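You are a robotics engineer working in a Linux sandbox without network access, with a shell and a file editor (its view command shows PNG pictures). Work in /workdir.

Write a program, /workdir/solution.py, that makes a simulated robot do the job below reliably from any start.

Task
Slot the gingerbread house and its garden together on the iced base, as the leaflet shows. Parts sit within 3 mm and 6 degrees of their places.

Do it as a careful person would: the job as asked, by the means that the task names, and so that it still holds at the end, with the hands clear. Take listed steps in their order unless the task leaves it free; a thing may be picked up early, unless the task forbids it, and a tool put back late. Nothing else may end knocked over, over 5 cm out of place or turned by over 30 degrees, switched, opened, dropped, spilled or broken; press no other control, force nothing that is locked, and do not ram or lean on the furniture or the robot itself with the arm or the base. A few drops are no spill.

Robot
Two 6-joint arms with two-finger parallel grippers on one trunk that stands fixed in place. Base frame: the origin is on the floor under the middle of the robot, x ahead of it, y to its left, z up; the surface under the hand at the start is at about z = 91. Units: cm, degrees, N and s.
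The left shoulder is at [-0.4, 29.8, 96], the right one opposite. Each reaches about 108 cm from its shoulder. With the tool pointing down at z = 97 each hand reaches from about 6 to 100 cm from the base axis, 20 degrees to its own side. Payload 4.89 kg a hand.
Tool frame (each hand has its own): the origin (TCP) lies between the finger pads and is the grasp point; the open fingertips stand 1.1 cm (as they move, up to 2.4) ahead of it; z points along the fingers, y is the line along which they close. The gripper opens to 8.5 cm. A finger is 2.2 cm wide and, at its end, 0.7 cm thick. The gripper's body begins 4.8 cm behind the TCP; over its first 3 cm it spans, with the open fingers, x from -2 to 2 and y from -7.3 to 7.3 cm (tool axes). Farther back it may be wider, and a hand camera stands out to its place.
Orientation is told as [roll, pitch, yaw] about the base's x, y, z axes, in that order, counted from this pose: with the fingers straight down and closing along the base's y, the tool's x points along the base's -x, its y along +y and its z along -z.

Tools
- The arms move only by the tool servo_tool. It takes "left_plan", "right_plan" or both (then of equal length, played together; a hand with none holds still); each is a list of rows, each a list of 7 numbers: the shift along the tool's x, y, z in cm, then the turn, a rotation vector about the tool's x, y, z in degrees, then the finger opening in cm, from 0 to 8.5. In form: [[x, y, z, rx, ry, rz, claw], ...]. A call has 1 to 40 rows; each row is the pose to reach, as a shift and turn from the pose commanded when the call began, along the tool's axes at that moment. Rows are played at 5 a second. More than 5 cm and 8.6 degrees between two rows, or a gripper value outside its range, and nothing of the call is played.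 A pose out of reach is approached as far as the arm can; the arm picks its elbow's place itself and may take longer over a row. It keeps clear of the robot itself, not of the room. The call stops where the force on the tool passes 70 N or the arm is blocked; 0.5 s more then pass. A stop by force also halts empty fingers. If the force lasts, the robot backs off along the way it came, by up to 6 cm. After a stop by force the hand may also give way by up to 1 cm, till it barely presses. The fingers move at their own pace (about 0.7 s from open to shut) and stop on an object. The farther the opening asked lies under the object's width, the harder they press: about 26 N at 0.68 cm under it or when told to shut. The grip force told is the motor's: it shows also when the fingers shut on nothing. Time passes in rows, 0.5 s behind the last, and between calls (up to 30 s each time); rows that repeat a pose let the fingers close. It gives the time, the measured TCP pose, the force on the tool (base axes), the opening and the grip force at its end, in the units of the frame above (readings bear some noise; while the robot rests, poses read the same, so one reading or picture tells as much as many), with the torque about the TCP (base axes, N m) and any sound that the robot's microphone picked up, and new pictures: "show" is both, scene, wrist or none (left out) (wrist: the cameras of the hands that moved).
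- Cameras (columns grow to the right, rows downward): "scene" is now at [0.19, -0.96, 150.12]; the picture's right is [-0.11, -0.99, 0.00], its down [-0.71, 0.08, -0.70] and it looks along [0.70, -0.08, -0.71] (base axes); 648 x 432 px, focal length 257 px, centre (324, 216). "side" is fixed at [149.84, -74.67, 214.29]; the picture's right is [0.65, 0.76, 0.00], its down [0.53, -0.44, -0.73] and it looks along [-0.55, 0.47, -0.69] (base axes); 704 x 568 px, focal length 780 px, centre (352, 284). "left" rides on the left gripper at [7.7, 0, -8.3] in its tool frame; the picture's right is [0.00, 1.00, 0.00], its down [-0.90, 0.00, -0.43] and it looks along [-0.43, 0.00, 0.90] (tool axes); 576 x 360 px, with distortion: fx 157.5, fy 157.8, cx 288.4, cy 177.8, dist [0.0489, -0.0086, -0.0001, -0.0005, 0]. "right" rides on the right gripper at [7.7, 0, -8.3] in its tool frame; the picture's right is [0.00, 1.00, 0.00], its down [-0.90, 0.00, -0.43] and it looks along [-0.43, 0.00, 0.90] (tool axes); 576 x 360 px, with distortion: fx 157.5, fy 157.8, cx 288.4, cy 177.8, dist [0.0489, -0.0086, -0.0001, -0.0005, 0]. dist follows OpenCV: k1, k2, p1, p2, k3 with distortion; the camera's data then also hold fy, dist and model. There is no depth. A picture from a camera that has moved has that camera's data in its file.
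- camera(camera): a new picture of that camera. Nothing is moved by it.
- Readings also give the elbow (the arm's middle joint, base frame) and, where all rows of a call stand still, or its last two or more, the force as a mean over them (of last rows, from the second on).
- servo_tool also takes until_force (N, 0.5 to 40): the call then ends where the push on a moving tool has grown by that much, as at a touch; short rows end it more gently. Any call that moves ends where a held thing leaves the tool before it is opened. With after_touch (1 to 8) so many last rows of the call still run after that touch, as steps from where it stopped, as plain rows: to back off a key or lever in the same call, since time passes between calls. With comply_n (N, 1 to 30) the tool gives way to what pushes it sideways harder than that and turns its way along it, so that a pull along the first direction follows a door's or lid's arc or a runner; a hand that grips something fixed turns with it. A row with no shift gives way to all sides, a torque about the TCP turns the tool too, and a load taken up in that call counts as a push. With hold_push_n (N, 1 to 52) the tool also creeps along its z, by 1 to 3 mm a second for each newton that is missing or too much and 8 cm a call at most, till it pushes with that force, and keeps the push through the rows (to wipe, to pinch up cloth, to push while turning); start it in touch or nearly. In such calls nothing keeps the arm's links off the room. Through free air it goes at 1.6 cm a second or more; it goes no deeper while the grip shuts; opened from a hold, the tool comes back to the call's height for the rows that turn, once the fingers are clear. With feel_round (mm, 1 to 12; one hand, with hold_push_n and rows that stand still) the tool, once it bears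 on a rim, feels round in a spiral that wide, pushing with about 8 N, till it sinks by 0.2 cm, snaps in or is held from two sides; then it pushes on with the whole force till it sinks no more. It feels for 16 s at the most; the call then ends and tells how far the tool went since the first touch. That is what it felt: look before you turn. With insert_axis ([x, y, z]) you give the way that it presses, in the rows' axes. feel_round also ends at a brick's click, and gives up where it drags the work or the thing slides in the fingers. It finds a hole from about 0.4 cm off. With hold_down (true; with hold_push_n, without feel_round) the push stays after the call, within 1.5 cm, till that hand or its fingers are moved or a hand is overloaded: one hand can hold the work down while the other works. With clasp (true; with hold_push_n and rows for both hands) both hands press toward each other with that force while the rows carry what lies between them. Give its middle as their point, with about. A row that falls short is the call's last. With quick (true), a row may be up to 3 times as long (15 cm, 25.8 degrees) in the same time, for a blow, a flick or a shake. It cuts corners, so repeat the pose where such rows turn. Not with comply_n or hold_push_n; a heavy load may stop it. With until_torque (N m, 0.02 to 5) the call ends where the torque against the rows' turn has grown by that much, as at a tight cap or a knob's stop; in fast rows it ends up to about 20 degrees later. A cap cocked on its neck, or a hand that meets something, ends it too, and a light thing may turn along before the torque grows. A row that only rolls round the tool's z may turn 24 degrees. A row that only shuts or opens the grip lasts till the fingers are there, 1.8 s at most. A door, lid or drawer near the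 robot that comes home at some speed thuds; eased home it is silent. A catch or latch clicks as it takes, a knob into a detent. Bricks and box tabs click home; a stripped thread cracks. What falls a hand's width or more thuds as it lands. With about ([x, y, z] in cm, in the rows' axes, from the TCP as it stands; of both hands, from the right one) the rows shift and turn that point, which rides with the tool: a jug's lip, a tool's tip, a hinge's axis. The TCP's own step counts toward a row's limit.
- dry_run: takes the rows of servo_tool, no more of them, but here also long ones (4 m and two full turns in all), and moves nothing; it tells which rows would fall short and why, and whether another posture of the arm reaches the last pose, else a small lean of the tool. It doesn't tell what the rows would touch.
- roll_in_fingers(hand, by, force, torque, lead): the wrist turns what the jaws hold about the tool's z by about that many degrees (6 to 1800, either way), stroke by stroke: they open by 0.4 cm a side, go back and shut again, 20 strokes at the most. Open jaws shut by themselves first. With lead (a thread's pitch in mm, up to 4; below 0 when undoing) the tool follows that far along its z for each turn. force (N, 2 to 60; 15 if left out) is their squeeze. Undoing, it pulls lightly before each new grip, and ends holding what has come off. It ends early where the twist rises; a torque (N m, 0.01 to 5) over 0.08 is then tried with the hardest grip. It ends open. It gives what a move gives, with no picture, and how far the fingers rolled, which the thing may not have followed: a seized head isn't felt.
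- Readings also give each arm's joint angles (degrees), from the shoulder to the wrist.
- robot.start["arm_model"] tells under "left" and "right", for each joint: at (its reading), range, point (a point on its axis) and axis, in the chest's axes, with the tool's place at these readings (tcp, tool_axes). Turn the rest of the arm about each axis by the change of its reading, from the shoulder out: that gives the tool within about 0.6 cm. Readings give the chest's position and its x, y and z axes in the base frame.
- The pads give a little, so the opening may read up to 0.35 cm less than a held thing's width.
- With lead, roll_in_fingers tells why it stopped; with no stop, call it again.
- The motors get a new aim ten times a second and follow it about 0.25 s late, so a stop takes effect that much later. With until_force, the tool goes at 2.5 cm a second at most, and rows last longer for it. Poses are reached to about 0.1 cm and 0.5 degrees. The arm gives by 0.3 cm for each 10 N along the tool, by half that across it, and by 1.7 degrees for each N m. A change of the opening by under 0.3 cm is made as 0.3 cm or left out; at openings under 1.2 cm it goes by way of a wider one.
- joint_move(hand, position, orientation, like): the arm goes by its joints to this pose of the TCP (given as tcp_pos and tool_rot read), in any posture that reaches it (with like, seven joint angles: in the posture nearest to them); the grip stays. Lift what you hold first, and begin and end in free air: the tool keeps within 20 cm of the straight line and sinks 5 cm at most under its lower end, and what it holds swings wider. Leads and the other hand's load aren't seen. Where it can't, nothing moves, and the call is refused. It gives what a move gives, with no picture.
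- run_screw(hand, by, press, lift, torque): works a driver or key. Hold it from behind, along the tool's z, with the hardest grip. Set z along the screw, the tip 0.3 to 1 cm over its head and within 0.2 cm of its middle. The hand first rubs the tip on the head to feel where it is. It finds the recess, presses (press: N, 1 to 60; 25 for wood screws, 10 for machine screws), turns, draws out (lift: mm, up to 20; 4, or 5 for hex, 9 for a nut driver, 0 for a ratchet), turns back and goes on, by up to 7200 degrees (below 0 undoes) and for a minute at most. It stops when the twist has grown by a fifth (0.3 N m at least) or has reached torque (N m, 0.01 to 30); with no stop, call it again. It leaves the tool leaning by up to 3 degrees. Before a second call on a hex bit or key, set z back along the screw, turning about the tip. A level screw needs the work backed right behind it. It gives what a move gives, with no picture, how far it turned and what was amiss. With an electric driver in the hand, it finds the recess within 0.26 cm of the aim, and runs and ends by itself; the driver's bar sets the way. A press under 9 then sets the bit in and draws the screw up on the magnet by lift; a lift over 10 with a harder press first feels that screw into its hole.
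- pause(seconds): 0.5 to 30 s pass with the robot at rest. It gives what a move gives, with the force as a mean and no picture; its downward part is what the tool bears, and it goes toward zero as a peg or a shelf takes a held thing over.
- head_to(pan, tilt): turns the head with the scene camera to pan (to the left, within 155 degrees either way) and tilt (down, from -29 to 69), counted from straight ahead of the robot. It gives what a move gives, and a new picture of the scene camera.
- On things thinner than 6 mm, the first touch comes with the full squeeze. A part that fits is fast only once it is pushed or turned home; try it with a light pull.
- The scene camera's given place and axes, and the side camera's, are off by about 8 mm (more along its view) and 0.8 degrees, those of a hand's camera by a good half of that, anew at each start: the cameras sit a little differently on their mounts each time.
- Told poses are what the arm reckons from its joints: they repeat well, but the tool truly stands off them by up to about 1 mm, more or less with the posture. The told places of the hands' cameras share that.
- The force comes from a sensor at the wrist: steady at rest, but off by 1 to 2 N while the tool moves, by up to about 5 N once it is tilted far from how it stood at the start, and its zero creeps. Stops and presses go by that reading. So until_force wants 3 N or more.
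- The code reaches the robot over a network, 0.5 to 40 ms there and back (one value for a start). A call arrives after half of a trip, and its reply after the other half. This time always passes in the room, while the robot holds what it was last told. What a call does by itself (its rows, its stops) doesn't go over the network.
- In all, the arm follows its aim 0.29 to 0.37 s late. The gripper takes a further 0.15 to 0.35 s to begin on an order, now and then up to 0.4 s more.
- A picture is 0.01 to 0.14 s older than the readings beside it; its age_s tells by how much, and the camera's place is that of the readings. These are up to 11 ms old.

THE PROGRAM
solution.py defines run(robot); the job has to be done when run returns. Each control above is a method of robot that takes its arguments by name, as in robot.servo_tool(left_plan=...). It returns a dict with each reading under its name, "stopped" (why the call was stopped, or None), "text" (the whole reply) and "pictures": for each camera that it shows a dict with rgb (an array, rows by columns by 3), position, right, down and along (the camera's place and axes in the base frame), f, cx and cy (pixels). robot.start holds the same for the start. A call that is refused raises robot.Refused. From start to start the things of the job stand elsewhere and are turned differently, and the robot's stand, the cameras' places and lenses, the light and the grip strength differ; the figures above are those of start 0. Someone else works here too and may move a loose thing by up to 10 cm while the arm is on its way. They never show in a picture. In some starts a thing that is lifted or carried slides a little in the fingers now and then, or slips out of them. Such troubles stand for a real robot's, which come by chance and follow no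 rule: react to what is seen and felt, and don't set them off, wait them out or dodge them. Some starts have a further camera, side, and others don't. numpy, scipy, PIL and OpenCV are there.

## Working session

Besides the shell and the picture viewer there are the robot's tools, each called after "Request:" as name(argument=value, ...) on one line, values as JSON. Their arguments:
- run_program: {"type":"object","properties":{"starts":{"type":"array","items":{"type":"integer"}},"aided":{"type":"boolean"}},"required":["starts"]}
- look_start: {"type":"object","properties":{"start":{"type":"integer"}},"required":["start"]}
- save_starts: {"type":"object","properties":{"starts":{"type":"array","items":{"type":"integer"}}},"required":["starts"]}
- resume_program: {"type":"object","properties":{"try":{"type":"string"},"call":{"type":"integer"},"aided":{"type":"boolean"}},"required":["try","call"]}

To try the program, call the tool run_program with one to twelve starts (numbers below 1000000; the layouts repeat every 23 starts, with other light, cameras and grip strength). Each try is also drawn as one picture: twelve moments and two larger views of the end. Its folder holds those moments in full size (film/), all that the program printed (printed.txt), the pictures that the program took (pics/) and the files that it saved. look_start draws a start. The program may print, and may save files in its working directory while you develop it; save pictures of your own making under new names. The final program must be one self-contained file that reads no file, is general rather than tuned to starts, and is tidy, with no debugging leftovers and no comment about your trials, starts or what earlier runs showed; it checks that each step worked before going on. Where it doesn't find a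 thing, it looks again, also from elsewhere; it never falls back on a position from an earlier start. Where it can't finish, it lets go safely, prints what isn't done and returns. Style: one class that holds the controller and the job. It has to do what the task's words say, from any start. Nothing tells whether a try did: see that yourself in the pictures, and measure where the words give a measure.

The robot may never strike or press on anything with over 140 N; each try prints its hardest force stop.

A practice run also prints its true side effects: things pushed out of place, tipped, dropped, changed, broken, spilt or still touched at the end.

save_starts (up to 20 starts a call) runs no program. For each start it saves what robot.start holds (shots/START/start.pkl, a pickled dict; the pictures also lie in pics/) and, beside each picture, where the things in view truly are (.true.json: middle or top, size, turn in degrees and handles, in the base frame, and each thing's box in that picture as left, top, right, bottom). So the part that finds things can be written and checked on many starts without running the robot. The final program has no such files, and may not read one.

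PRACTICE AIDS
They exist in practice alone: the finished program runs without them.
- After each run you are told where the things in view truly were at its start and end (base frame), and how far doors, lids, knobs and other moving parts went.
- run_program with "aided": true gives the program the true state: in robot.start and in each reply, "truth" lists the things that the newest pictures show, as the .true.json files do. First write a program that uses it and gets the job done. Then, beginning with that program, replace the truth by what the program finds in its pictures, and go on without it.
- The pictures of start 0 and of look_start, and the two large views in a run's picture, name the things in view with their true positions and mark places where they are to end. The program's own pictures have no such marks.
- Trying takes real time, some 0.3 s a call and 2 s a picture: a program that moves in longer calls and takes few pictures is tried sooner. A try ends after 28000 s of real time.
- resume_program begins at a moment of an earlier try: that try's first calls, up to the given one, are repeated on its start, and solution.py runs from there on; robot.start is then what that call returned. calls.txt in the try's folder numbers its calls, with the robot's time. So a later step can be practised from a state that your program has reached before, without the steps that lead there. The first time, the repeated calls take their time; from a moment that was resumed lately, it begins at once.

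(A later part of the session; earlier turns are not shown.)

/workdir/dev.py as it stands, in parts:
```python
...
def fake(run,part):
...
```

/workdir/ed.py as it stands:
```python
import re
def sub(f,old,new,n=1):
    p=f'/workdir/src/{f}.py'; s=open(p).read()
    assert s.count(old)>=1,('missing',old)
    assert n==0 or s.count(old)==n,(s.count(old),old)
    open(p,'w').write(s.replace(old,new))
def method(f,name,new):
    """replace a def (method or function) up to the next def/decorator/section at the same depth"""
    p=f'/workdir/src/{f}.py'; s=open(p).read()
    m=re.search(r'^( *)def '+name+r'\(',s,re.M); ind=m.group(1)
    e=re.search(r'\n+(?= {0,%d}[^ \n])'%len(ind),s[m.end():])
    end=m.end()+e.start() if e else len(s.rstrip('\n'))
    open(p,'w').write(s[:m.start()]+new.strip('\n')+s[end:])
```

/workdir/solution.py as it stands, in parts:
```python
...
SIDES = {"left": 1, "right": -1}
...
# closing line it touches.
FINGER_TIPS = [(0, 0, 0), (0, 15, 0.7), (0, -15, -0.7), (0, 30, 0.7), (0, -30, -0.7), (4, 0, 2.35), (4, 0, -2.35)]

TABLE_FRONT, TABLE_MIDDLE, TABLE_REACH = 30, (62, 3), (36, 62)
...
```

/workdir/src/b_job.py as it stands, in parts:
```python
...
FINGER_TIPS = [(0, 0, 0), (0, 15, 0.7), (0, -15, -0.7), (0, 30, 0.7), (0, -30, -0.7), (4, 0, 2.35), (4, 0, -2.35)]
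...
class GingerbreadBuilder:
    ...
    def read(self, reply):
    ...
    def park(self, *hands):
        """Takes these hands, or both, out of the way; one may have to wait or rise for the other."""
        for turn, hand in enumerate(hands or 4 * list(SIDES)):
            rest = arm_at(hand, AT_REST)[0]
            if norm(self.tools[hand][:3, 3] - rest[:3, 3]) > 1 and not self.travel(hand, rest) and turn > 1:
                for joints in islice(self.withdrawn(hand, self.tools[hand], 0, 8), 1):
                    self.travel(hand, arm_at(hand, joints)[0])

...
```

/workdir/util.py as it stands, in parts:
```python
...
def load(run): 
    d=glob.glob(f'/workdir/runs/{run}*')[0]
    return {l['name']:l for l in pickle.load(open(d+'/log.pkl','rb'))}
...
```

```bash
cd /workdir && cat > t97d.py <<'EOF'
from dev import *
b=fake('052_start97','pointed tree half 1')
b.local,b.parent,b.tools,b.joints=pickle.load(open('t97.pkl','rb'))
b.park(); print({h:b.joints[h].round() for h in SIDES})
EOF
timeout 200 python3 t97d.py; ./mk final; awk 'length>112 {print FILENAME": "FNR": "length}' solution.py; python3 -m pyflakes solution.py 2>&1 | head; python3 - <<'EOF'
import re
s=open('/workdir/solution.py').read()
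names=set(re.findall(r'def (\w+)',s))|set(re.findall(r'\b[A-Z][A-Z_]{2,}\b',s))
print([n for n in names if len(re.findall(r'\b'+n+r'\b',s))<2])
EOF
sed -n '/    def look_round/,$p' src/b_job.py | head -12; sed -n 1,159p src/b2_job.py
```

```text
{'left': array([-23.,   0.,  62.,  62.,  90.,  -0.]), 'right': array([-23.,   0.,  62.,  62.,  90.,   0.])}
solution.py: 537: 114
python3.13: No module named pyflakes
['__init__', 'INTER_LINEAR', 'TCP']
    def look_round(self, point, azimuths, distance, elevation):
        """Views of the point from several sides, taken by the nearer hand."""
        hand = "left" if point[1] > 0 else "right"
        self.make_way_for(hand)
        return [view for azimuth in azimuths for view in
                self.look(hand, point, [slanted(azimuth, elevation, distance)], clear_to=7)]

    # ------------------------------------------------------------ measuring by edges

    def cast(self, origins, rays, view=None, without=()):
        """How far rays run in the model, without some things, and the colours that they meet."""
        runs, colours = np.full(len(rays), np.inf), np.full(len(rays), COLOUR_NUMBER["room"])

    # ------------------------------------------------------------ finding the things

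    def survey(self):
        """Finds everything on the table and measures how the hands' cameras are mounted."""
        view = self.overview()
        self.put("board", SAME)
        for name, place in RACKED.items():
            self.put(name, pose(place), "board")
        self.scan("board", [view], (72, 34), (22, 28), [BOARD_TOP], np.arange(-115, -64, 1.5))
        self.scan("base", [view], (56, 5), (24, 32), [BASE_TOP], np.arange(0, 360, 3))
        if not (self.locate_leaflet((90, 34, 106), 55, (16, 30))
                and self.calibrate("left") and self.calibrate("right") and self.locate_board()):
            return False
        self.locate_leaflet(self.middle_of("leaflet"), 38, (11, 7))
        self.note_tint(self.overview())
        for name in LOOSE:
            self.locate(name)
        return True

    def locate_leaflet(self, around, distance, extent):
        """Finds the leaflet, which the arms have to keep clear of; tells whether a hand could look."""
        views = self.look_round(np.array(around), (160, 200), distance, 35)
        if views:
            self.scan("leaflet", views, around, extent, [TABLE_TOP], range(-98, -81, 2))
        return bool(views)

    def calibrate(self, hand):
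        """Measures the camera's place on the hand from views of the base all round."""
        camera = hand + " camera"
        spreads = {"base": spread(1, 3), camera: spread(0.5, 0.5)}
        told = self.local[camera]
        self.make_way_for(hand)
        for _ in range(3):
            self.local[camera] = told
            views = self.look(hand, self.middle_of("base"), [(0, 0, 27)], 0)
            if not self.recognise_base(views):
                self.scan("base", [self.overview()], TABLE_MIDDLE, TABLE_REACH, [BASE_TOP],
                          np.arange(0, 360, 3))
                continue
            for azimuth, roll in ((180, 90), (90, 140), (0, 20), (-90, -70), (0, -140)):
                elevation = 90 if roll == -140 else 63
                views += self.look(hand, self.middle_of("base"), [slanted(azimuth, elevation, 24)], roll)
            self.fit(spreads, views, 12, ["base"])
            self.fit(spreads, views, 2, ["base", hand])
            if len(views) > 3 and min(self.match(["base"], [view]) for view in views) > 0.5:
                self.note_tint(views[0])
                return True
        return False

    def landmarks(self):
        """The base, and the parts that sit on it with little play."""
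        return ["base", *filter(is_plate, self.riders("base"))]

    def recognise_base(self, views):
        """Measures the base in views of the spot where it was; tells whether they show it."""
        before = self.local["base"]
        for reach, loose in ((4, spread(0.2, 0.4)), (12, spread(1, 3)), (7, spread(2, 4))):
            self.local["base"] = before
            if reach == 7:
                self.scan("base", views, before[:2, 3], 13, [BASE_TOP], yaw_of(before) + np.arange(-44, 45, 2))
            self.fit({"base": loose}, views, reach, self.landmarks())
            if self.match(["base"], views) > 0.55 or self.match(self.landmarks(), views) > 0.55:
                return True
        self.local["base"] = before
        return False

    def locate_board(self):
        """Measures where the board stands by the parts in its racks."""
        for turn in (0, 40, -40):
            before = self.pose_of("board")
            views = [view for rack in ((0, -2, 5), (55, -2, 4))
                     for view in self.look_round(carry(before, rack), (turn + 150, turn + 260), 27, 60)]
            self.scan("board", views, before[:2, 3], 12, [BOARD_TOP], yaw_of(before) + np.arange(-9, 9, 0.7))
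            self.fit({"board": spread((1, 1, 0.02), (0.05, 0.05, 1))}, views, 7, self.riders("board"))
            if self.match(self.riders("board"), views) > 0.35:
                return True
        return False

    def search(self, name, thorough):
        """Looks for a part all over the table and notes the likeliest place."""
        views = [self.overview()]
        for y, x in product((38, 8, -10, -38), (45, 78)) if thorough else ():
            views += self.look_round((x, y, BOARD_TOP), [180], 32, 80)
        self.scan_for(name, views, TABLE_MIDDLE, TABLE_REACH, 10)
        self.unsure.add(name)

    def scan_for(self, name, views, around, extent, yaw_step):
        """Scans for a part that lies on the table, the board, a rack or the base."""
        if "lollipop" in name:
            return self.scan(name, views, around, extent, np.arange(92, 98, 0.5), [0])
        heights, yaws = (91.5, 92, 92.5, 95), np.arange(0, 180, yaw_step)
        if not is_plate(name):
            return self.scan(name, views, around, extent, heights, yaws)
        lying = pose(turn=(90, 0, 0)) @ pose(-np.mean(bounds_of(SHAPES[kind_of(name)]), axis=0))
        return self.scan(name, views, around, extent, heights, 2 * yaws, lying)

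    def stands_alone(self, name):
        """Whether a plate is still without the parts that are to hold it upright."""
        return bool(holders_of(name)) and all(self.parent.get(part) != "base" for part in holders_of(name))

    def measure_seated(self, name, views):
        """Measures a part that was left in its place. It may have leant over or crept along."""
        left_at = self.local[name]
        seat = min((PLACES[name] @ seat for _, seat in self.seats(name)),
                   key=lambda seat: norm(seat - left_at))
        most = MOST_LEAN if self.stands_alone(name) else 4 if holders_of(name) else 0
        leans = sorted(range(-most, most + 1, 2), key=abs)
        creeps = np.arange(-1.25, 1.3, 0.25) if kind_of(name) in ON_RIDGE else (0,)
        choices = [pose(creep * Y) @ seat @ pose((PIVOT + 0.01 * abs(lean)) * UP, lean * X) @ pose(-PIVOT * UP)
                   for lean, creep in product(leans, creeps)]
        share = self.choose_pose(name, [left_at, *choices], lambda: self.match([name], views))
        if "lollipop" in name:
            self.fit({name: spread(0.4, 0.01)}, views, 7)
            ball, tip = self.local[name][:3, 3], carry(seat, (0, 0, -STICK))
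            self.local[name] = pose(ball) @ turn_onto(UP, ball - tip)
        elif is_plate(name):
            self.fit({name: IN_SLOT}, views, 2)
            if share < 0.5 and self.match([name], views) < 0.6:
                self.fit({name: spread(0.3, 3)}, views, 4)
        else:
            self.fit({name: spread(0.3, 3)}, views, 4)
        if "candy" in name:  # moved by a pair of stripes, it looks much the same
            choices = [self.local[name] @ pose(2 * STRIPE * pairs * X) for pairs in (0, 1, -1, 2, -2)]
            self.choose_pose(name, choices, lambda: self.agreement([name], views)[0])

    def measure_loose(self, name, views):
        """Measures a part that lies about; tells whether the views show its colour anywhere."""
        before = self.local[name]
        scanned = not is_plate(name) and self.scan_for(name, views, self.middle_of(name), 13, 3) > 0.25
        if not scanned:
            self.local[name] = before
        if "lollipop" in name:
            if scanned:
                self.fit({name: spread(0.7, 0.01)}, views, 7)
                self.find_stick(name, views, 180)
            return scanned
        if scanned:
            self.fit({name: spread(0.7, 6)}, views, 7)
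        if "candy" in name and scanned and self.match([name], views) > 0.5:
            return True
        found = self.tumble(name, views, spread((6, 6, 3), 120)) > 0.3
        if "candy" in name:
            along, _, _, middle = self.local[name][:3].T
            self.local[name] = from_axes(middle, np.cross(along, np.cross(UP, along)), np.cross(UP, along))
        return found and self.match([name], views) > 0.4

    def recognise(self, name, views):
        """Measures a part in views of the spot where it was; tells whether they show it."""
        if self.parent[name] == "base":
            if not self.recognise_base(views):
                return False
            self.measure_seated(name, views)
        elif self.parent[name] == "board":
            self.fit({name: spread((0.1, 0.05, 0.05), 0.3)}, views, 2)
        elif not self.measure_loose(name, views):
            return False
        return self.match([name], views) > 0.35
```

```bash
cd /workdir && python3 - <<'EOF'
from ed import *
sub('b_job','''FINGER_TIPS = [(0, 0, 0), (0, 15, 0.7), (0, -15, -0.7), (0, 30, 0.7), (0, -30, -0.7), (4, 0, 2.35), (4, 0, -2.35)]
''','''FINGER_TIPS = [*[(0, lean, 0.7 * np.sign(lean)) for lean in (0, 15, -15, 30, -30)], (4, 0, 2.35), (4, 0, -2.35)]
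''')
EOF
./mk final; awk 'length>112 {print FILENAME": "FNR": "length}' solution.py; for f in runs/045_*/log.txt runs/052_*/log.txt; do echo -n "$(basename $(dirname $f) | cut -d_ -f2 | sed s/start//): "; for c in red yellow; do echo -n "$(grep -c "lower $c lollipop" $f) "; done; echo -n "| "; done; echo; grep "lollipop" runs/052_start106/log.txt | grep -v "scan#\|set_fingers" | sed 's/  */ /g' | cut -c1-150 | sed -n 9,50p
```

```text
101: 2 1 | 103: 2 1 | 107: 1 1 | 86: 1 2 | 87: 0 0 | 88: 2 2 | 89: 1 1 | 90: 1 1 | 91: 1 2 | 92: 1 1 | 95: 1 1 | 99: 1 1 | 100: 2 2 | 102: 2 1 | 104: 1 2 | 105: 1 2 | 106: 6 1 | 87: 0 0 | 900058: 1 3 | 93: 2 1 | 94: 1 1 | 96: 2 1 | 97: 1 2 | 98: 1 1 | 
138 432.7 find_stick#34 yellow lollipop 2.35 [0.78 0.86 0.71] mid [72.26 -4.95 93.1 ] yaw -40.8 tilt 81.5 
138 432.7 recognise#35 yellow lollipop True mid [72.26 -4.95 93.1 ] yaw -40.8 tilt 81.5 [0.97, 0.9, 0.8] 
590 2020.8 find_stick#116 red lollipop 1.28 [0.59 0.69 0. ] mid [ 75.39 -36.5 93.88] yaw 0.9 tilt 33.9 
590 2020.8 recognise#117 red lollipop True mid [ 75.39 -36.5 93.88] yaw 0.9 tilt 33.9 [1.0, 0.92, 0.79] 
596 2046.2 take red lollipop right True gap 2.28 grip 5.8 lean 0 joints [ -7. 28. 81. 109. 90. -7.] F [ 0.43 -1.47 0.3 ] 
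614 2099.1 find_stick#118 red lollipop 2.84 [0.59 0.82 0.52 0.3 0.14 0.46 0. ] [-0.09 0.03 0.04 0.63 2.32 0.55] 
614 2099.1 measure_stick red lollipop True at [ 48.91 -33.03 100.19] way [-0.52 -0.06 0.85] (5s)
618 2119.7 measure_held#120 red lollipop True slip [-0.09 0.03 0.04 0.63 2.32 0.55] [0.94] 
620 2123.6 measure_held#122 red lollipop True slip [-0.09 0.03 0.04 0.63 2.32 0.55] [0.94] 
620 2123.6 align right red lollipop foot [-0. 0.01 -0.05] turn [-0.11 -0.05 -0.07] F [ 0.42 -1.56 0.04] 
622 2128.3 lower red lollipop height 1.07 F [ 0.3 -1.4 1.5] grip 6.4 
625 2132.8 measure_held#124 red lollipop True slip [-0.09 0.03 0.04 0.63 2.32 0.55] [0.94] 
630 2139.8 align right red lollipop foot [-0. -0.02 -0.12] turn [-0.03 0.57 -0.01] F [ 0.33 -1.53 0.47] 
632 2143.9 lower red lollipop height 1.06 F [-0.1 -0.8 1.7] grip 6.1 
635 2148.4 measure_held#126 red lollipop True slip [-0.09 0.03 0.04 0.63 2.32 0.55] [0.94] 
635 2148.4 align right red lollipop foot [ 0.01 -0.02 0.01] turn [-0.26 0.17 -0.07] F [ 0.8 -1.39 -0.58] 
637 2153.2 lower red lollipop height 1.08 F [ 0.9 -1.2 0.8] grip 6.1 
640 2157.6 measure_held#128 red lollipop True slip [-0.09 0.03 0.04 0.63 2.32 0.55] [0.97] 
646 2165.9 align right red lollipop foot [ 0.04 -0.05 0.14] turn [-0.21 0.19 -0.08] F [ 0.14 -1.54 -0.28] 
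650 2173.1 lower red lollipop height 1.05 F [ 0.51 -1.4 0.27] grip 6.0 
653 2177.6 measure_held#130 red lollipop True slip [-0.09 0.03 0.04 0.63 2.32 0.55] [0.94] 
658 2184.6 align right red lollipop foot [-0. 0. 0.08] turn [-0.41 -0.31 -0.09] F [ 0.93 -1.22 -0.37] 
662 2191.6 lower red lollipop height 1.03 F [ 0.95 -1.51 -0.22] grip 5.7 
680 2239.4 find_stick#131 red lollipop 3.16 [0.38 0.74 0.7 0.53 0.49 0.32 0. ] [-0.16 -0.03 -0. -1.41 6.56 -0.5 ] 
680 2239.4 measure_stick red lollipop True at [ 61.03 6.05 100.22] way [-0.46 -0.02 0.89] (4s)
684 2257.0 measure_held#133 red lollipop True slip [-0.16 -0.03 -0. -1.41 6.56 -0.5 ] [0.85] 
686 2261.1 measure_held#135 red lollipop True slip [-0.16 -0.03 -0. -1.41 6.56 -0.5 ] [0.97] 
686 2261.1 align right red lollipop foot [ 0.01 0.02 -0.03] turn [-0.41 -0.06 0.35] F [ 1.3 -1.05 -0.15] 
687 2267.7 lower red lollipop height -0.04 F [ 0.49 -1.13 1.04] grip 5.8 
690 2274.6 let_go red lollipop base off place [ 0.08 0.03 -0.03 -0.26 0.32 0.35] 
690 2274.6 place red lollipop True lean 27 joints [ 31. 32. 61. 69. 102. -25.] (15s)
696 2290.2 recognise#137 red lollipop True off place [ 0.01 -0.06 0.03 0.64 0.12 0. ] [1.0, 0.93, 1.0] 
696 2290.2 assemble red lollipop ==== True (21s)
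703 2311.2 find_stick#139 yellow lollipop 2.38 [0.87 0.83 0.68] mid [72.26 -4.96 93.14] yaw -41.8 tilt 82.6 
703 2311.2 recognise#140 yellow lollipop True mid [72.26 -4.96 93.14] yaw -41.8 tilt 82.6 [0.88, 1.0, 0.78] 
710 2341.6 take yellow lollipop left True gap 2.28 grip 5.4 lean 15 joints [ 20. 50. 45. 90. 76. -113.] F [-0.9 0.28 -0.86] 
728 2389.3 find_stick#141 yellow lollipop 3.51 [0.7 0.81 0.89 0.77 0. 0. 0.32] [-0.05 -0. 0.08 -0.15 2.1 0.47] 
728 2389.3 measure_stick yellow lollipop True at [ 61.03 5.97 100.21] way [-0.9 -0.16 0.41] 
731 2406.1 measure_held#143 yellow lollipop True slip [-0.05 -0. 0.08 -0.15 2.1 0.47] [0.9] 
733 2410.2 measure_held#145 yellow lollipop True slip [-0.05 -0. 0.08 -0.15 2.1 0.47] [0.89] 
739 2418.5 align left yellow lollipop foot [0.01 0.1 0.02] turn [-0.12 0.13 0.19] F [-5.98 1.02 -3.58] 
740 2424.3 lower yellow lollipop height -0.01 F [-6.2 1.4 -2.4] grip 5.1 
```

```bash
cd /workdir
./mk
```

```text
(no output)
```

Request:
run_program(starts=[115,116,117,118,120,122,124,126,130,132,134,135])

```text
start 115: the program ran to its end; ended at 2485 s after 744 calls; force stops 0; side effects: none; picture: runs/056_start115/film.png
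truly, at the start (base frame, cm): iced base middle [52.3, 0.2, 93.4], turned 46.0 degrees; window gable middle [75.7, 28.3, 99.1], turned -86.0 degrees; door gable middle [71.3, 28.0, 99.1], turned -86.0 degrees; gingerbread wall middle [66.8, 27.7, 95.5], turned -86.0 degrees; gingerbread roof middle [46.6, 26.1, 93.5], turned -97.0 degrees; gingerbread wall middle [62.3, 27.5, 95.5], turned -86.0 degrees; gingerbread roof middle [52.2, -37.9, 93.5], turned -70.0 degrees; candy stick middle [62.4, -27.7, 93.6], turned 4.0 degrees; lower tree half middle [75.4, -21.8, 96.9], turned -86.0 degrees; lower tree half middle [76.1, -31.8, 96.9], turned -86.0 degrees; pointed tree half middle [79.6, -21.5, 97.4], turned -86.0 degrees; pointed tree half middle [80.3, -31.5, 97.4], turned -86.0 degrees; gingerbread fence middle [71.2, -22.1, 94.8], turned -86.0 degrees; gingerbread fence middle [71.9, -32.1, 94.8], turned -86.0 degrees; red lollipop middle [81.2, 6.4, 94.2], turned 178.0 degrees; yellow lollipop middle [48.7, -25.4, 92.5], turned 42.0 degrees
truly, at the end (base frame, cm): iced base middle [52.3, 0.2, 93.4], turned 46.0 degrees; window gable middle [43.0, 2.8, 100.0], turned 46.0 degrees; door gable middle [49.4, -3.4, 100.0], turned 46.0 degrees; gingerbread wall middle [49.7, 3.4, 97.6], turned 136.0 degrees; gingerbread roof middle [43.1, -3.5, 104.0], turned -134.0 degrees; gingerbread wall middle [42.7, -3.8, 97.6], turned 136.0 degrees; gingerbread roof middle [49.2, 3.0, 104.0], turned 46.0 degrees; candy stick middle [46.2, -0.3, 107.3], turned -134.0 degrees; lower tree half middle [54.9, 10.8, 97.8], turned 46.0 degrees; lower tree half middle [62.1, 4.0, 97.8], turned 46.0 degrees; pointed tree half middle [54.8, 10.8, 99.5], turned 136.0 degrees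; pointed tree half middle [62.0, 4.0, 99.5], turned 136.0 degrees; gingerbread fence middle [71.2, -22.1, 94.8], turned -86.0 degrees; gingerbread fence middle [71.9, -32.1, 94.8], turned -86.0 degrees; red lollipop middle [50.3, -9.8, 96.6], turned -136.0 degrees; yellow lollipop middle [53.0, -4.0, 95.4], turned 118.0 degrees
Not done: yellow lollipop, fence 1, fence 2
cpu 253

start 116: the program ran to its end; ended at 3098 s after 846 calls; force stops 0; side effects: none; picture: runs/056_start116/film.png
truly, at the start (base frame, cm): iced base middle [65.8, 7.9, 93.4], turned -88.0 degrees; window gable middle [84.9, 34.3, 99.1], turned -87.0 degrees; door gable middle [80.4, 34.1, 99.1], turned -87.0 degrees; gingerbread wall middle [75.9, 33.8, 95.5], turned -87.0 degrees; gingerbread roof middle [56.7, 30.2, 93.5], turned -76.0 degrees; gingerbread wall middle [71.4, 33.6, 95.5], turned -87.0 degrees; gingerbread roof middle [57.1, -22.8, 93.4], turned 60.0 degrees; candy stick middle [71.1, -21.5, 93.6], turned 3.0 degrees; lower tree half middle [84.2, -15.8, 96.9], turned -87.0 degrees; lower tree half middle [84.8, -25.8, 96.9], turned -87.0 degrees; pointed tree half middle [88.4, -15.6, 97.4], turned -87.0 degrees; pointed tree half middle [89.0, -25.5, 97.4], turned -87.0 degrees; gingerbread fence middle [80.0, -16.0, 94.8], turned -87.0 degrees; gingerbread fence middle [80.6, -26.0, 94.8], turned -87.0 degrees; red lollipop middle [88.3, -7.8, 93.0], turned 52.0 degrees; yellow lollipop middle [81.2, -7.7, 93.0], turned 8.0 degrees
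truly, at the end (base frame, cm): iced base middle [65.8, 7.9, 93.4], turned -88.0 degrees; window gable middle [74.1, 12.6, 100.0], turned -88.0 degrees; door gable middle [65.1, 12.4, 100.0], turned -88.0 degrees; gingerbread wall middle [69.7, 7.5, 97.6], turned 2.0 degrees; gingerbread roof middle [69.5, 17.0, 104.0], turned -88.0 degrees; gingerbread wall middle [69.4, 17.5, 97.6], turned 2.0 degrees; gingerbread roof middle [69.8, 8.1, 104.0], turned 92.0 degrees; candy stick middle [69.6, 12.5, 107.3], turned 92.0 degrees; lower tree half middle [71.5, -1.4, 97.8], turned -88.0 degrees; lower tree half middle [61.5, -1.8, 97.8], turned -88.0 degrees; pointed tree half middle [71.4, -1.4, 99.5], turned -179.0 degrees; pointed tree half middle [61.5, -1.7, 99.5], turned 1.0 degrees; gingerbread fence middle [56.3, 17.7, 95.7], turned -88.0 degrees; gingerbread fence middle [56.6, 6.5, 95.7], turned -88.0 degrees; red lollipop middle [60.0, 16.2, 96.6], turned 41.0 degrees; yellow lollipop middle [60.3, 8.2, 96.6], turned 114.0 degrees
The house and its garden are complete.
cpu 394

start 117: the program ran to its end; ended at 2886 s after 856 calls; force stops 0; side effects: none; picture: runs/056_start117/film.png
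truly, at the start (base frame, cm): iced base middle [68.5, 1.6, 93.4], turned -89.0 degrees; window gable middle [82.5, 29.3, 99.1], turned -89.0 degrees; door gable middle [78.0, 29.2, 99.1], turned -89.0 degrees; gingerbread wall middle [73.5, 29.1, 95.5], turned -89.0 degrees; gingerbread roof middle [48.5, 5.6, 93.1], turned -20.0 degrees; gingerbread wall middle [69.0, 29.1, 95.5], turned -89.0 degrees; gingerbread roof middle [50.3, -22.2, 93.1], turned 7.0 degrees; candy stick middle [66.5, -26.0, 93.6], turned 1.0 degrees; lower tree half middle [79.9, -20.7, 96.9], turned -89.0 degrees; lower tree half middle [80.0, -30.7, 96.9], turned -89.0 degrees; pointed tree half middle [84.1, -20.7, 97.4], turned -89.0 degrees; pointed tree half middle [84.2, -30.7, 97.4], turned -89.0 degrees; gingerbread fence middle [75.7, -20.8, 94.8], turned -89.0 degrees; gingerbread fence middle [75.8, -30.8, 94.8], turned -89.0 degrees; red lollipop middle [85.6, -39.4, 91.8], turned -104.0 degrees; yellow lollipop middle [52.2, -11.9, 92.5], turned 121.0 degrees
truly, at the end (base frame, cm): iced base middle [68.5, 1.6, 93.4], turned -89.0 degrees; window gable middle [76.9, 6.3, 100.0], turned -89.0 degrees; door gable middle [67.9, 6.1, 100.0], turned -89.0 degrees; gingerbread wall middle [72.6, 1.1, 97.6], turned 1.0 degrees; gingerbread roof middle [72.4, 1.7, 104.0], turned 91.0 degrees; gingerbread wall middle [72.2, 11.1, 97.6], turned 1.0 degrees; gingerbread roof middle [72.3, 10.6, 104.0], turned -89.0 degrees; candy stick middle [72.4, 6.2, 107.3], turned 91.0 degrees; lower tree half middle [74.1, -7.9, 97.8], turned -89.0 degrees; lower tree half middle [64.1, -8.0, 97.8], turned -89.0 degrees; pointed tree half middle [74.1, -7.9, 99.5], turned 1.0 degrees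; pointed tree half middle [64.0, -7.9, 99.5], turned 1.0 degrees; gingerbread fence middle [59.1, 11.5, 95.7], turned -89.0 degrees; gingerbread fence middle [59.3, 0.3, 95.7], turned 91.0 degrees; red lollipop middle [62.8, 10.0, 96.6], turned -3.0 degrees; yellow lollipop middle [62.9, 1.9, 96.6], turned 125.0 degrees
The house and its garden are complete.
cpu 346

start 118: the program ran to its end; ended at 3662 s after 1075 calls; force stops 0; side effects: none; picture: runs/056_start118/film.png
truly, at the start (base frame, cm): iced base middle [44.4, 17.0, 93.2], turned 113.0 degrees; window gable middle [82.6, 37.8, 99.1], turned -99.0 degrees; door gable middle [78.1, 38.5, 99.1], turned -99.0 degrees; gingerbread wall middle [73.7, 39.1, 95.5], turned -99.0 degrees; gingerbread roof middle [57.2, 46.8, 93.5], turned 141.0 degrees; gingerbread wall middle [69.2, 39.8, 95.5], turned -99.0 degrees; gingerbread roof middle [44.0, -11.9, 93.5], turned -127.0 degrees; candy stick middle [57.7, -14.1, 93.6], turned -9.0 degrees; lower tree half middle [71.7, -11.1, 96.9], turned -99.0 degrees; lower tree half middle [70.2, -21.0, 96.9], turned -99.0 degrees; pointed tree half middle [75.9, -11.7, 97.4], turned -99.0 degrees; pointed tree half middle [74.4, -21.6, 97.4], turned -99.0 degrees; gingerbread fence middle [67.6, -10.5, 94.8], turned -99.0 degrees; gingerbread fence middle [66.1, -20.4, 94.8], turned -99.0 degrees; red lollipop middle [68.5, 8.3, 93.0], turned 156.0 degrees; yellow lollipop middle [73.9, -1.2, 93.0], turned -123.0 degrees
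truly, at the end (base frame, cm): iced base middle [44.2, 17.0, 93.2], turned 113.0 degrees; window gable middle [37.7, 9.6, 99.5], turned 113.0 degrees; door gable middle [46.0, 13.1, 99.9], turned 112.0 degrees; gingerbread wall middle [40.1, 15.9, 97.1], turned -157.0 degrees; gingerbread roof middle [40.1, 15.5, 103.6], turned 110.0 degrees; gingerbread wall middle [43.9, 6.7, 97.4], turned -157.0 degrees; gingerbread roof middle [43.4, 7.3, 103.8], turned -65.0 degrees; candy stick middle [41.5, 11.4, 107.0], turned -67.0 degrees; lower tree half middle [35.1, 23.7, 97.0], turned 113.0 degrees; lower tree half middle [44.4, 27.5, 97.4], turned 113.0 degrees; pointed tree half middle [35.0, 23.7, 98.7], turned -157.0 degrees; pointed tree half middle [44.4, 27.5, 99.2], turned -157.0 degrees; gingerbread fence middle [56.4, 11.2, 96.2], turned 113.0 degrees; gingerbread fence middle [52.1, 21.5, 95.9], turned 113.0 degrees; red lollipop middle [52.2, 11.2, 96.8], turned 57.0 degrees; yellow lollipop middle [49.1, 18.7, 96.6], turned -86.0 degrees
The house and its garden are complete.
cpu 454

start 120: the program ran to its end; ended at 3031 s after 866 calls; force stops 0; side effects: none; picture: runs/056_start120/film.png
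truly, at the start (base frame, cm): iced base middle [52.1, 9.6, 93.4], turned -82.0 degrees; window gable middle [67.1, 37.3, 99.1], turned -79.0 degrees; door gable middle [62.6, 36.5, 99.1], turned -79.0 degrees; gingerbread wall middle [58.2, 35.6, 95.5], turned -79.0 degrees; gingerbread roof middle [39.9, 33.8, 93.5], turned 64.0 degrees; gingerbread wall middle [53.8, 34.8, 95.5], turned -79.0 degrees; gingerbread roof middle [45.7, -18.9, 93.4], turned -25.0 degrees; candy stick middle [60.8, -19.9, 93.6], turned 11.0 degrees; lower tree half middle [73.0, -12.4, 96.9], turned -79.0 degrees; lower tree half middle [74.9, -22.3, 96.9], turned -79.0 degrees; pointed tree half middle [77.1, -11.7, 97.4], turned -79.0 degrees; pointed tree half middle [79.0, -21.5, 97.4], turned -79.0 degrees; gingerbread fence middle [68.9, -13.2, 94.8], turned -79.0 degrees; gingerbread fence middle [70.7, -23.1, 94.8], turned -79.0 degrees; red lollipop middle [59.6, -11.1, 93.0], turned 51.0 degrees; yellow lollipop middle [54.0, -33.6, 92.6], turned -25.0 degrees
truly, at the end (base frame, cm): iced base middle [52.1, 9.6, 93.4], turned -82.0 degrees; window gable middle [59.8, 15.3, 100.0], turned -82.0 degrees; door gable middle [50.9, 14.0, 100.0], turned -82.0 degrees; gingerbread wall middle [56.0, 9.7, 97.6], turned 8.0 degrees; gingerbread roof middle [56.1, 10.3, 104.0], turned 98.0 degrees; gingerbread wall middle [54.6, 19.6, 97.6], turned 8.0 degrees; gingerbread roof middle [54.8, 19.1, 104.0], turned -82.0 degrees; candy stick middle [55.5, 14.7, 107.3], turned 98.0 degrees; lower tree half middle [58.8, 0.9, 97.8], turned -82.0 degrees; lower tree half middle [49.0, -0.4, 97.8], turned -83.0 degrees; pointed tree half middle [58.8, 1.0, 99.5], turned 8.0 degrees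; pointed tree half middle [48.9, -0.4, 99.5], turned 8.0 degrees; gingerbread fence middle [41.5, 18.3, 95.7], turned -82.0 degrees; gingerbread fence middle [43.2, 7.2, 95.7], turned -82.0 degrees; red lollipop middle [45.5, 17.3, 96.6], turned 102.0 degrees; yellow lollipop middle [46.6, 9.4, 96.6], turned 119.0 degrees
The house and its garden are complete.
cpu 409

start 122: the program ran to its end; ended at 2667 s after 768 calls; force stops 0; side effects: none; picture: runs/056_start122/film.png
truly, at the start (base frame, cm): iced base middle [48.8, 2.7, 93.4], turned 39.0 degrees; window gable middle [80.8, 29.4, 99.1], turned -92.0 degrees; door gable middle [76.3, 29.6, 99.1], turned -92.0 degrees; gingerbread wall middle [71.8, 29.7, 95.5], turned -92.0 degrees; gingerbread roof middle [57.1, 33.1, 93.5], turned -131.0 degrees; gingerbread wall middle [67.3, 29.9, 95.5], turned -92.0 degrees; gingerbread roof middle [51.5, -30.5, 93.5], turned 105.0 degrees; candy stick middle [61.8, -24.9, 93.6], turned -2.0 degrees; lower tree half middle [75.4, -20.4, 96.9], turned -92.0 degrees; lower tree half middle [75.0, -30.4, 96.9], turned -92.0 degrees; pointed tree half middle [79.6, -20.6, 97.4], turned -92.0 degrees; pointed tree half middle [79.2, -30.6, 97.4], turned -92.0 degrees; gingerbread fence middle [71.2, -20.3, 94.8], turned -92.0 degrees; gingerbread fence middle [70.8, -30.3, 94.8], turned -92.0 degrees; red lollipop middle [83.1, -15.0, 94.2], turned -167.0 degrees; yellow lollipop middle [79.5, 2.9, 93.0], turned 147.0 degrees
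truly, at the end (base frame, cm): iced base middle [48.7, 2.7, 93.4], turned 38.0 degrees; window gable middle [39.4, 6.6, 99.4], turned 39.0 degrees; door gable middle [45.0, -0.4, 99.8], turned 39.0 degrees; gingerbread wall middle [46.2, 6.2, 97.4], turned 128.0 degrees; gingerbread roof middle [45.4, 5.9, 103.8], turned 36.0 degrees; gingerbread wall middle [38.5, -0.1, 96.9], turned 128.0 degrees; gingerbread roof middle [38.4, 0.4, 103.3], turned 41.0 degrees; candy stick middle [41.6, 3.2, 106.9], turned -142.0 degrees; lower tree half middle [52.3, 13.0, 97.9], turned 39.0 degrees; lower tree half middle [58.5, 5.1, 98.4], turned 39.0 degrees; pointed tree half middle [52.2, 12.9, 99.7], turned 129.0 degrees; pointed tree half middle [58.4, 5.1, 100.1], turned 128.0 degrees; gingerbread fence middle [46.3, -10.8, 95.6], turned 39.0 degrees; gingerbread fence middle [55.1, -3.8, 96.1], turned 39.0 degrees; red lollipop middle [45.1, -6.8, 96.4], turned -69.0 degrees; yellow lollipop middle [51.4, -1.9, 96.8], turned -174.0 degrees
The house and its garden are complete.
cpu 314

start 124: the program ran to its end; ended at 2586 s after 754 calls; force stops 0; side effects: none; picture: runs/056_start124/film.png
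truly, at the start (base frame, cm): iced base middle [43.9, -3.1, 93.3], turned -30.0 degrees; window gable middle [75.7, 23.8, 99.1], turned -90.0 degrees; door gable middle [71.2, 23.8, 99.1], turned -90.0 degrees; gingerbread wall middle [66.7, 23.8, 95.5], turned -90.0 degrees; gingerbread roof middle [43.3, 26.8, 93.3], turned 145.0 degrees; gingerbread wall middle [62.2, 23.9, 95.5], turned -90.0 degrees; gingerbread roof middle [42.8, -30.8, 93.2], turned -180.0 degrees; candy stick middle [58.3, -31.1, 93.6], turned 0.0 degrees; lower tree half middle [71.8, -26.2, 96.9], turned -90.0 degrees; lower tree half middle [71.7, -36.2, 96.9], turned -90.0 degrees; pointed tree half middle [76.0, -26.2, 97.4], turned -90.0 degrees; pointed tree half middle [75.9, -36.2, 97.4], turned -90.0 degrees; gingerbread fence middle [67.6, -26.2, 94.8], turned -90.0 degrees; gingerbread fence middle [67.5, -36.2, 94.8], turned -90.0 degrees; red lollipop middle [65.6, 1.5, 93.0], turned 23.0 degrees; yellow lollipop middle [68.6, -44.4, 94.2], turned -3.0 degrees
truly, at the end (base frame, cm): iced base middle [43.8, -3.1, 93.3], turned -30.0 degrees; window gable middle [43.6, 6.5, 100.0], turned -30.0 degrees; door gable middle [39.2, -1.3, 99.7], turned -30.0 degrees; gingerbread wall middle [45.9, 0.1, 97.7], turned 61.0 degrees; gingerbread roof middle [37.2, 4.7, 103.5], turned 149.0 degrees; gingerbread wall middle [37.2, 5.0, 97.1], turned 61.0 degrees; gingerbread roof middle [45.1, 0.5, 104.0], turned -28.0 degrees; candy stick middle [40.9, 2.5, 107.1], turned 150.0 degrees; lower tree half middle [54.4, -3.1, 98.4], turned -30.0 degrees; lower tree half middle [49.5, -11.7, 98.1], turned -30.0 degrees; pointed tree half middle [54.2, -3.1, 100.1], turned 61.0 degrees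; pointed tree half middle [49.4, -11.7, 99.8], turned 60.0 degrees; gingerbread fence middle [30.3, -6.1, 94.8], turned -30.0 degrees; gingerbread fence middle [40.0, -11.6, 95.4], turned -30.0 degrees; red lollipop middle [33.3, -3.7, 95.9], turned -171.0 degrees; yellow lollipop middle [40.4, -7.6, 96.3], turned 55.0 degrees
The house and its garden are complete.
cpu 324

start 126: the program ran to its end; ended at 3526 s after 1039 calls; force stops 0; side effects: none; picture: runs/056_start126/film.png
truly, at the start (base frame, cm): iced base middle [49.9, 1.4, 93.4], turned 69.0 degrees; window gable middle [81.4, 29.5, 99.1], turned -91.0 degrees; door gable middle [76.9, 29.6, 99.1], turned -91.0 degrees; gingerbread wall middle [72.4, 29.7, 95.5], turned -91.0 degrees; gingerbread roof middle [49.0, 33.4, 93.3], turned 54.0 degrees; gingerbread wall middle [67.9, 29.8, 95.5], turned -91.0 degrees; gingerbread roof middle [50.0, -26.5, 93.5], turned 30.0 degrees; candy stick middle [63.2, -25.1, 93.6], turned -1.0 degrees; lower tree half middle [76.7, -20.4, 96.9], turned -91.0 degrees; lower tree half middle [76.5, -30.4, 96.9], turned -91.0 degrees; pointed tree half middle [80.9, -20.5, 97.4], turned -91.0 degrees; pointed tree half middle [80.7, -30.5, 97.4], turned -91.0 degrees; gingerbread fence middle [72.5, -20.3, 94.8], turned -91.0 degrees; gingerbread fence middle [72.3, -30.3, 94.8], turned -91.0 degrees; red lollipop middle [84.8, -14.6, 94.2], turned -61.0 degrees; yellow lollipop middle [68.8, -38.5, 94.2], turned 1.0 degrees
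truly, at the end (base frame, cm): iced base middle [49.7, 1.4, 93.4], turned 69.0 degrees; window gable middle [39.7, 0.2, 99.3], turned 69.0 degrees; door gable middle [48.1, -3.0, 99.9], turned 69.0 degrees; gingerbread wall middle [45.7, 3.2, 97.3], turned 159.0 degrees; gingerbread roof middle [45.1, 2.8, 103.6], turned -115.0 degrees; gingerbread wall middle [42.2, -6.1, 97.0], turned 159.0 degrees; gingerbread roof middle [42.1, -5.6, 103.4], turned -107.0 degrees; candy stick middle [43.5, -1.5, 106.9], turned -111.0 degrees; lower tree half middle [47.3, 12.3, 97.5], turned 69.0 degrees; lower tree half middle [56.8, 8.7, 98.3], turned 69.0 degrees; pointed tree half middle [47.2, 12.2, 99.3], turned 159.0 degrees; pointed tree half middle [56.7, 8.7, 100.0], turned 159.0 degrees; gingerbread fence middle [54.6, -11.4, 96.1], turned 70.0 degrees; gingerbread fence middle [58.5, -0.8, 96.4], turned 69.0 degrees; red lollipop middle [51.4, -8.5, 96.7], turned -169.0 degrees; yellow lollipop middle [54.3, -1.0, 96.9], turned 144.0 degrees
The house and its garden are complete.
cpu 439

start 130: the program ran to its end; ended at 2992 s after 846 calls; force stops 0; side effects: none; picture: runs/056_start130/film.png
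truly, at the start (base frame, cm): iced base middle [47.4, 11.4, 93.3], turned 85.0 degrees; window gable middle [79.7, 29.8, 99.1], turned -94.0 degrees; door gable middle [75.2, 30.1, 99.1], turned -94.0 degrees; gingerbread wall middle [70.8, 30.4, 95.5], turned -94.0 degrees; gingerbread roof middle [48.9, 33.3, 93.4], turned -93.0 degrees; gingerbread wall middle [66.3, 30.7, 95.5], turned -94.0 degrees; gingerbread roof middle [48.4, -31.4, 93.5], turned -98.0 degrees; candy stick middle [59.4, -24.0, 93.6], turned -4.0 degrees; lower tree half middle [73.1, -19.8, 96.9], turned -94.0 degrees; lower tree half middle [72.5, -29.8, 96.9], turned -94.0 degrees; pointed tree half middle [77.3, -20.1, 97.4], turned -94.0 degrees; pointed tree half middle [76.7, -30.1, 97.4], turned -94.0 degrees; gingerbread fence middle [68.9, -19.6, 94.8], turned -94.0 degrees; gingerbread fence middle [68.3, -29.6, 94.8], turned -94.0 degrees; red lollipop middle [79.7, -34.7, 94.2], turned -160.0 degrees; yellow lollipop middle [63.7, -13.0, 93.0], turned 125.0 degrees
truly, at the end (base frame, cm): iced base middle [47.3, 11.4, 93.3], turned 85.0 degrees; window gable middle [37.8, 7.6, 99.1], turned 85.0 degrees; door gable middle [46.7, 6.9, 100.0], turned 85.0 degrees; gingerbread wall middle [42.8, 12.3, 97.1], turned 176.0 degrees; gingerbread roof middle [42.2, 11.7, 103.5], turned -100.0 degrees; gingerbread wall middle [42.1, 2.3, 97.1], turned 175.0 degrees; gingerbread roof middle [41.5, 2.9, 103.5], turned 91.0 degrees; candy stick middle [41.6, 7.3, 106.8], turned -95.0 degrees; lower tree half middle [42.0, 21.3, 97.1], turned 86.0 degrees; lower tree half middle [51.9, 20.6, 98.1], turned 85.0 degrees; pointed tree half middle [41.9, 21.3, 98.9], turned 176.0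 degrees; pointed tree half middle [51.8, 20.5, 99.8], turned 175.0 degrees; gingerbread fence middle [55.3, 0.6, 96.5], turned 85.0 degrees; gingerbread fence middle [56.3, 11.8, 96.6], turned 85.0 degrees; red lollipop middle [51.5, 2.5, 97.0], turned -16.0 degrees; yellow lollipop middle [52.2, 10.5, 97.0], turned -47.0 degrees
The house and its garden are complete.
cpu 383

start 132: the program ran to its end; ended at 3840 s after 1034 calls; force stops 0; side effects: none; picture: runs/056_start132/film.png
truly, at the start (base frame, cm): iced base middle [54.7, 11.1, 93.3], turned -90.0 degrees; window gable middle [88.2, 32.9, 99.1], turned -94.0 degrees; door gable middle [83.7, 33.3, 99.1], turned -94.0 degrees; gingerbread wall middle [79.2, 33.6, 95.5], turned -94.0 degrees; gingerbread roof middle [64.5, 40.7, 93.5], turned 163.0 degrees; gingerbread wall middle [74.7, 33.9, 95.5], turned -94.0 degrees; gingerbread roof middle [56.8, -18.1, 93.5], turned -139.0 degrees; candy stick middle [67.4, -20.7, 93.6], turned -4.0 degrees; lower tree half middle [81.1, -16.7, 96.9], turned -94.0 degrees; lower tree half middle [80.4, -26.7, 96.9], turned -94.0 degrees; pointed tree half middle [85.3, -17.0, 97.4], turned -94.0 degrees; pointed tree half middle [84.6, -27.0, 97.4], turned -94.0 degrees; gingerbread fence middle [76.9, -16.4, 94.8], turned -94.0 degrees; gingerbread fence middle [76.2, -26.4, 94.8], turned -94.0 degrees; red lollipop middle [72.3, -10.1, 94.3], turned 173.0 degrees; yellow lollipop middle [74.7, -34.4, 94.2], turned 142.0 degrees
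truly, at the end (base frame, cm): iced base middle [54.5, 11.1, 93.3], turned -90.0 degrees; window gable middle [62.4, 15.6, 100.6], turned -90.0 degrees; door gable middle [53.4, 15.6, 99.8], turned -90.0 degrees; gingerbread wall middle [58.0, 10.6, 97.8], turned 0.0 degrees; gingerbread roof middle [57.5, 11.2, 104.2], turned 95.0 degrees; gingerbread wall middle [58.1, 20.6, 97.7], turned 0.0 degrees; gingerbread roof middle [57.5, 20.1, 104.1], turned 85.0 degrees; candy stick middle [57.4, 15.7, 107.5], turned 90.0 degrees; lower tree half middle [59.4, 1.6, 98.1], turned -90.0 degrees; lower tree half middle [49.5, 1.6, 97.3], turned -90.0 degrees; pointed tree half middle [59.3, 1.7, 99.9], turned 0.0 degrees; pointed tree half middle [49.4, 1.6, 99.0], turned 0.0 degrees; gingerbread fence middle [45.1, 21.2, 94.7], turned -90.0 degrees; gingerbread fence middle [45.1, 10.1, 94.8], turned -90.0 degrees; red lollipop middle [48.6, 19.7, 95.9], turned -41.0 degrees; yellow lollipop middle [48.6, 11.7, 96.0], turned 145.0 degrees
The house and its garden are complete.
cpu 599

start 134: the program ran to its end; ended at 2703 s after 824 calls; force stops 0; side effects: none; picture: runs/056_start134/film.png
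truly, at the start (base frame, cm): iced base middle [42.4, -3.3, 93.4], turned 25.0 degrees; window gable middle [69.4, 25.6, 99.1], turned -81.0 degrees; door gable middle [65.0, 24.9, 99.1], turned -81.0 degrees; gingerbread wall middle [60.5, 24.2, 95.5], turned -81.0 degrees; gingerbread roof middle [44.5, 30.0, 93.5], turned -27.0 degrees; gingerbread wall middle [56.1, 23.6, 95.5], turned -81.0 degrees; gingerbread roof middle [45.6, -35.5, 93.3], turned -125.0 degrees; candy stick middle [60.9, -31.3, 93.6], turned 9.0 degrees; lower tree half middle [73.4, -24.4, 96.9], turned -81.0 degrees; lower tree half middle [74.9, -34.3, 96.9], turned -81.0 degrees; pointed tree half middle [77.6, -23.8, 97.4], turned -81.0 degrees; pointed tree half middle [79.0, -33.7, 97.4], turned -81.0 degrees; gingerbread fence middle [69.3, -25.0, 94.8], turned -81.0 degrees; gingerbread fence middle [70.7, -34.9, 94.8], turned -81.0 degrees; red lollipop middle [66.7, -16.6, 93.0], turned -117.0 degrees; yellow lollipop middle [59.4, -44.0, 92.6], turned 15.0 degrees
truly, at the end (base frame, cm): iced base middle [42.4, -3.3, 93.4], turned 25.0 degrees; window gable middle [34.2, 2.4, 99.5], turned 25.0 degrees; door gable middle [38.0, -5.7, 99.7], turned 25.0 degrees; gingerbread wall middle [40.8, 0.4, 97.5], turned 115.0 degrees; gingerbread roof middle [31.8, -3.5, 103.3], turned 26.0 degrees; gingerbread wall middle [31.7, -3.7, 96.8], turned 115.0 degrees; gingerbread roof middle [39.8, 0.2, 103.8], turned 24.0 degrees; candy stick middle [35.6, -1.7, 106.9], turned -155.0 degrees; lower tree half middle [48.3, 5.6, 98.2], turned 25.0 degrees; lower tree half middle [52.5, -3.5, 98.4], turned 25.0 degrees; pointed tree half middle [48.1, 5.5, 100.0], turned 115.0 degrees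; pointed tree half middle [52.4, -3.5, 100.1], turned 115.0 degrees; gingerbread fence middle [36.9, -16.0, 95.2], turned 25.0 degrees; gingerbread fence middle [47.0, -11.2, 95.9], turned 25.0 degrees; red lollipop middle [36.5, -11.8, 96.1], turned -94.0 degrees; yellow lollipop middle [43.7, -8.5, 96.6], turned -150.0 degrees
The house and its garden are complete.
cpu 319

start 135: the program ran to its end; ended at 2667 s after 774 calls; force stops 0; side effects: none; picture: runs/056_start135/film.png
truly, at the start (base frame, cm): iced base middle [52.0, 19.3, 93.4], turned -15.0 degrees; window gable middle [81.5, 53.2, 99.1], turned -89.0 degrees; door gable middle [77.0, 53.1, 99.1], turned -89.0 degrees; gingerbread wall middle [72.5, 53.0, 95.5], turned -89.0 degrees; gingerbread roof middle [47.5, 48.7, 93.1], turned 134.0 degrees; gingerbread wall middle [68.0, 52.8, 95.5], turned -89.0 degrees; gingerbread roof middle [48.5, -6.2, 93.1], turned 61.0 degrees; candy stick middle [65.9, -2.2, 93.6], turned 1.0 degrees; lower tree half middle [79.2, 3.1, 96.9], turned -89.0 degrees; lower tree half middle [79.4, -6.9, 96.9], turned -89.0 degrees; pointed tree half middle [83.4, 3.2, 97.4], turned -89.0 degrees; pointed tree half middle [83.6, -6.8, 97.4], turned -89.0 degrees; gingerbread fence middle [75.0, 3.0, 94.8], turned -89.0 degrees; gingerbread fence middle [75.2, -7.0, 94.8], turned -89.0 degrees; red lollipop middle [69.4, -15.3, 94.2], turned 82.0 degrees; yellow lollipop middle [78.4, -14.5, 92.5], turned -112.0 degrees
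truly, at the end (base frame, cm): iced base middle [51.8, 19.3, 93.4], turned -15.0 degrees; window gable middle [49.1, 28.7, 99.9], turned -15.0 degrees; door gable middle [46.8, 20.0, 99.7], turned -15.0 degrees; gingerbread wall middle [53.0, 23.1, 97.7], turned 75.0 degrees; gingerbread roof middle [52.0, 23.2, 104.0], turned -14.0 degrees; gingerbread wall middle [43.4, 25.6, 97.0], turned 75.0 degrees; gingerbread roof middle [43.4, 25.5, 103.4], turned 164.0 degrees; candy stick middle [47.5, 24.4, 107.1], turned 165.0 degrees; lower tree half middle [62.0, 22.2, 98.5], turned -15.0 degrees; lower tree half middle [59.5, 12.5, 98.3], turned -15.0 degrees; pointed tree half middle [61.9, 22.1, 100.2], turned 75.0 degrees; pointed tree half middle [59.4, 12.5, 100.0], turned -105.0 degrees; gingerbread fence middle [39.5, 13.0, 94.9], turned -15.0 degrees; gingerbread fence middle [50.4, 10.1, 95.6], turned -15.0 degrees; red lollipop middle [41.8, 16.1, 95.9], turned 157.0 degrees; yellow lollipop middle [49.5, 14.2, 96.4], turned -162.0 degrees
The house and its garden are complete.
cpu 322
```

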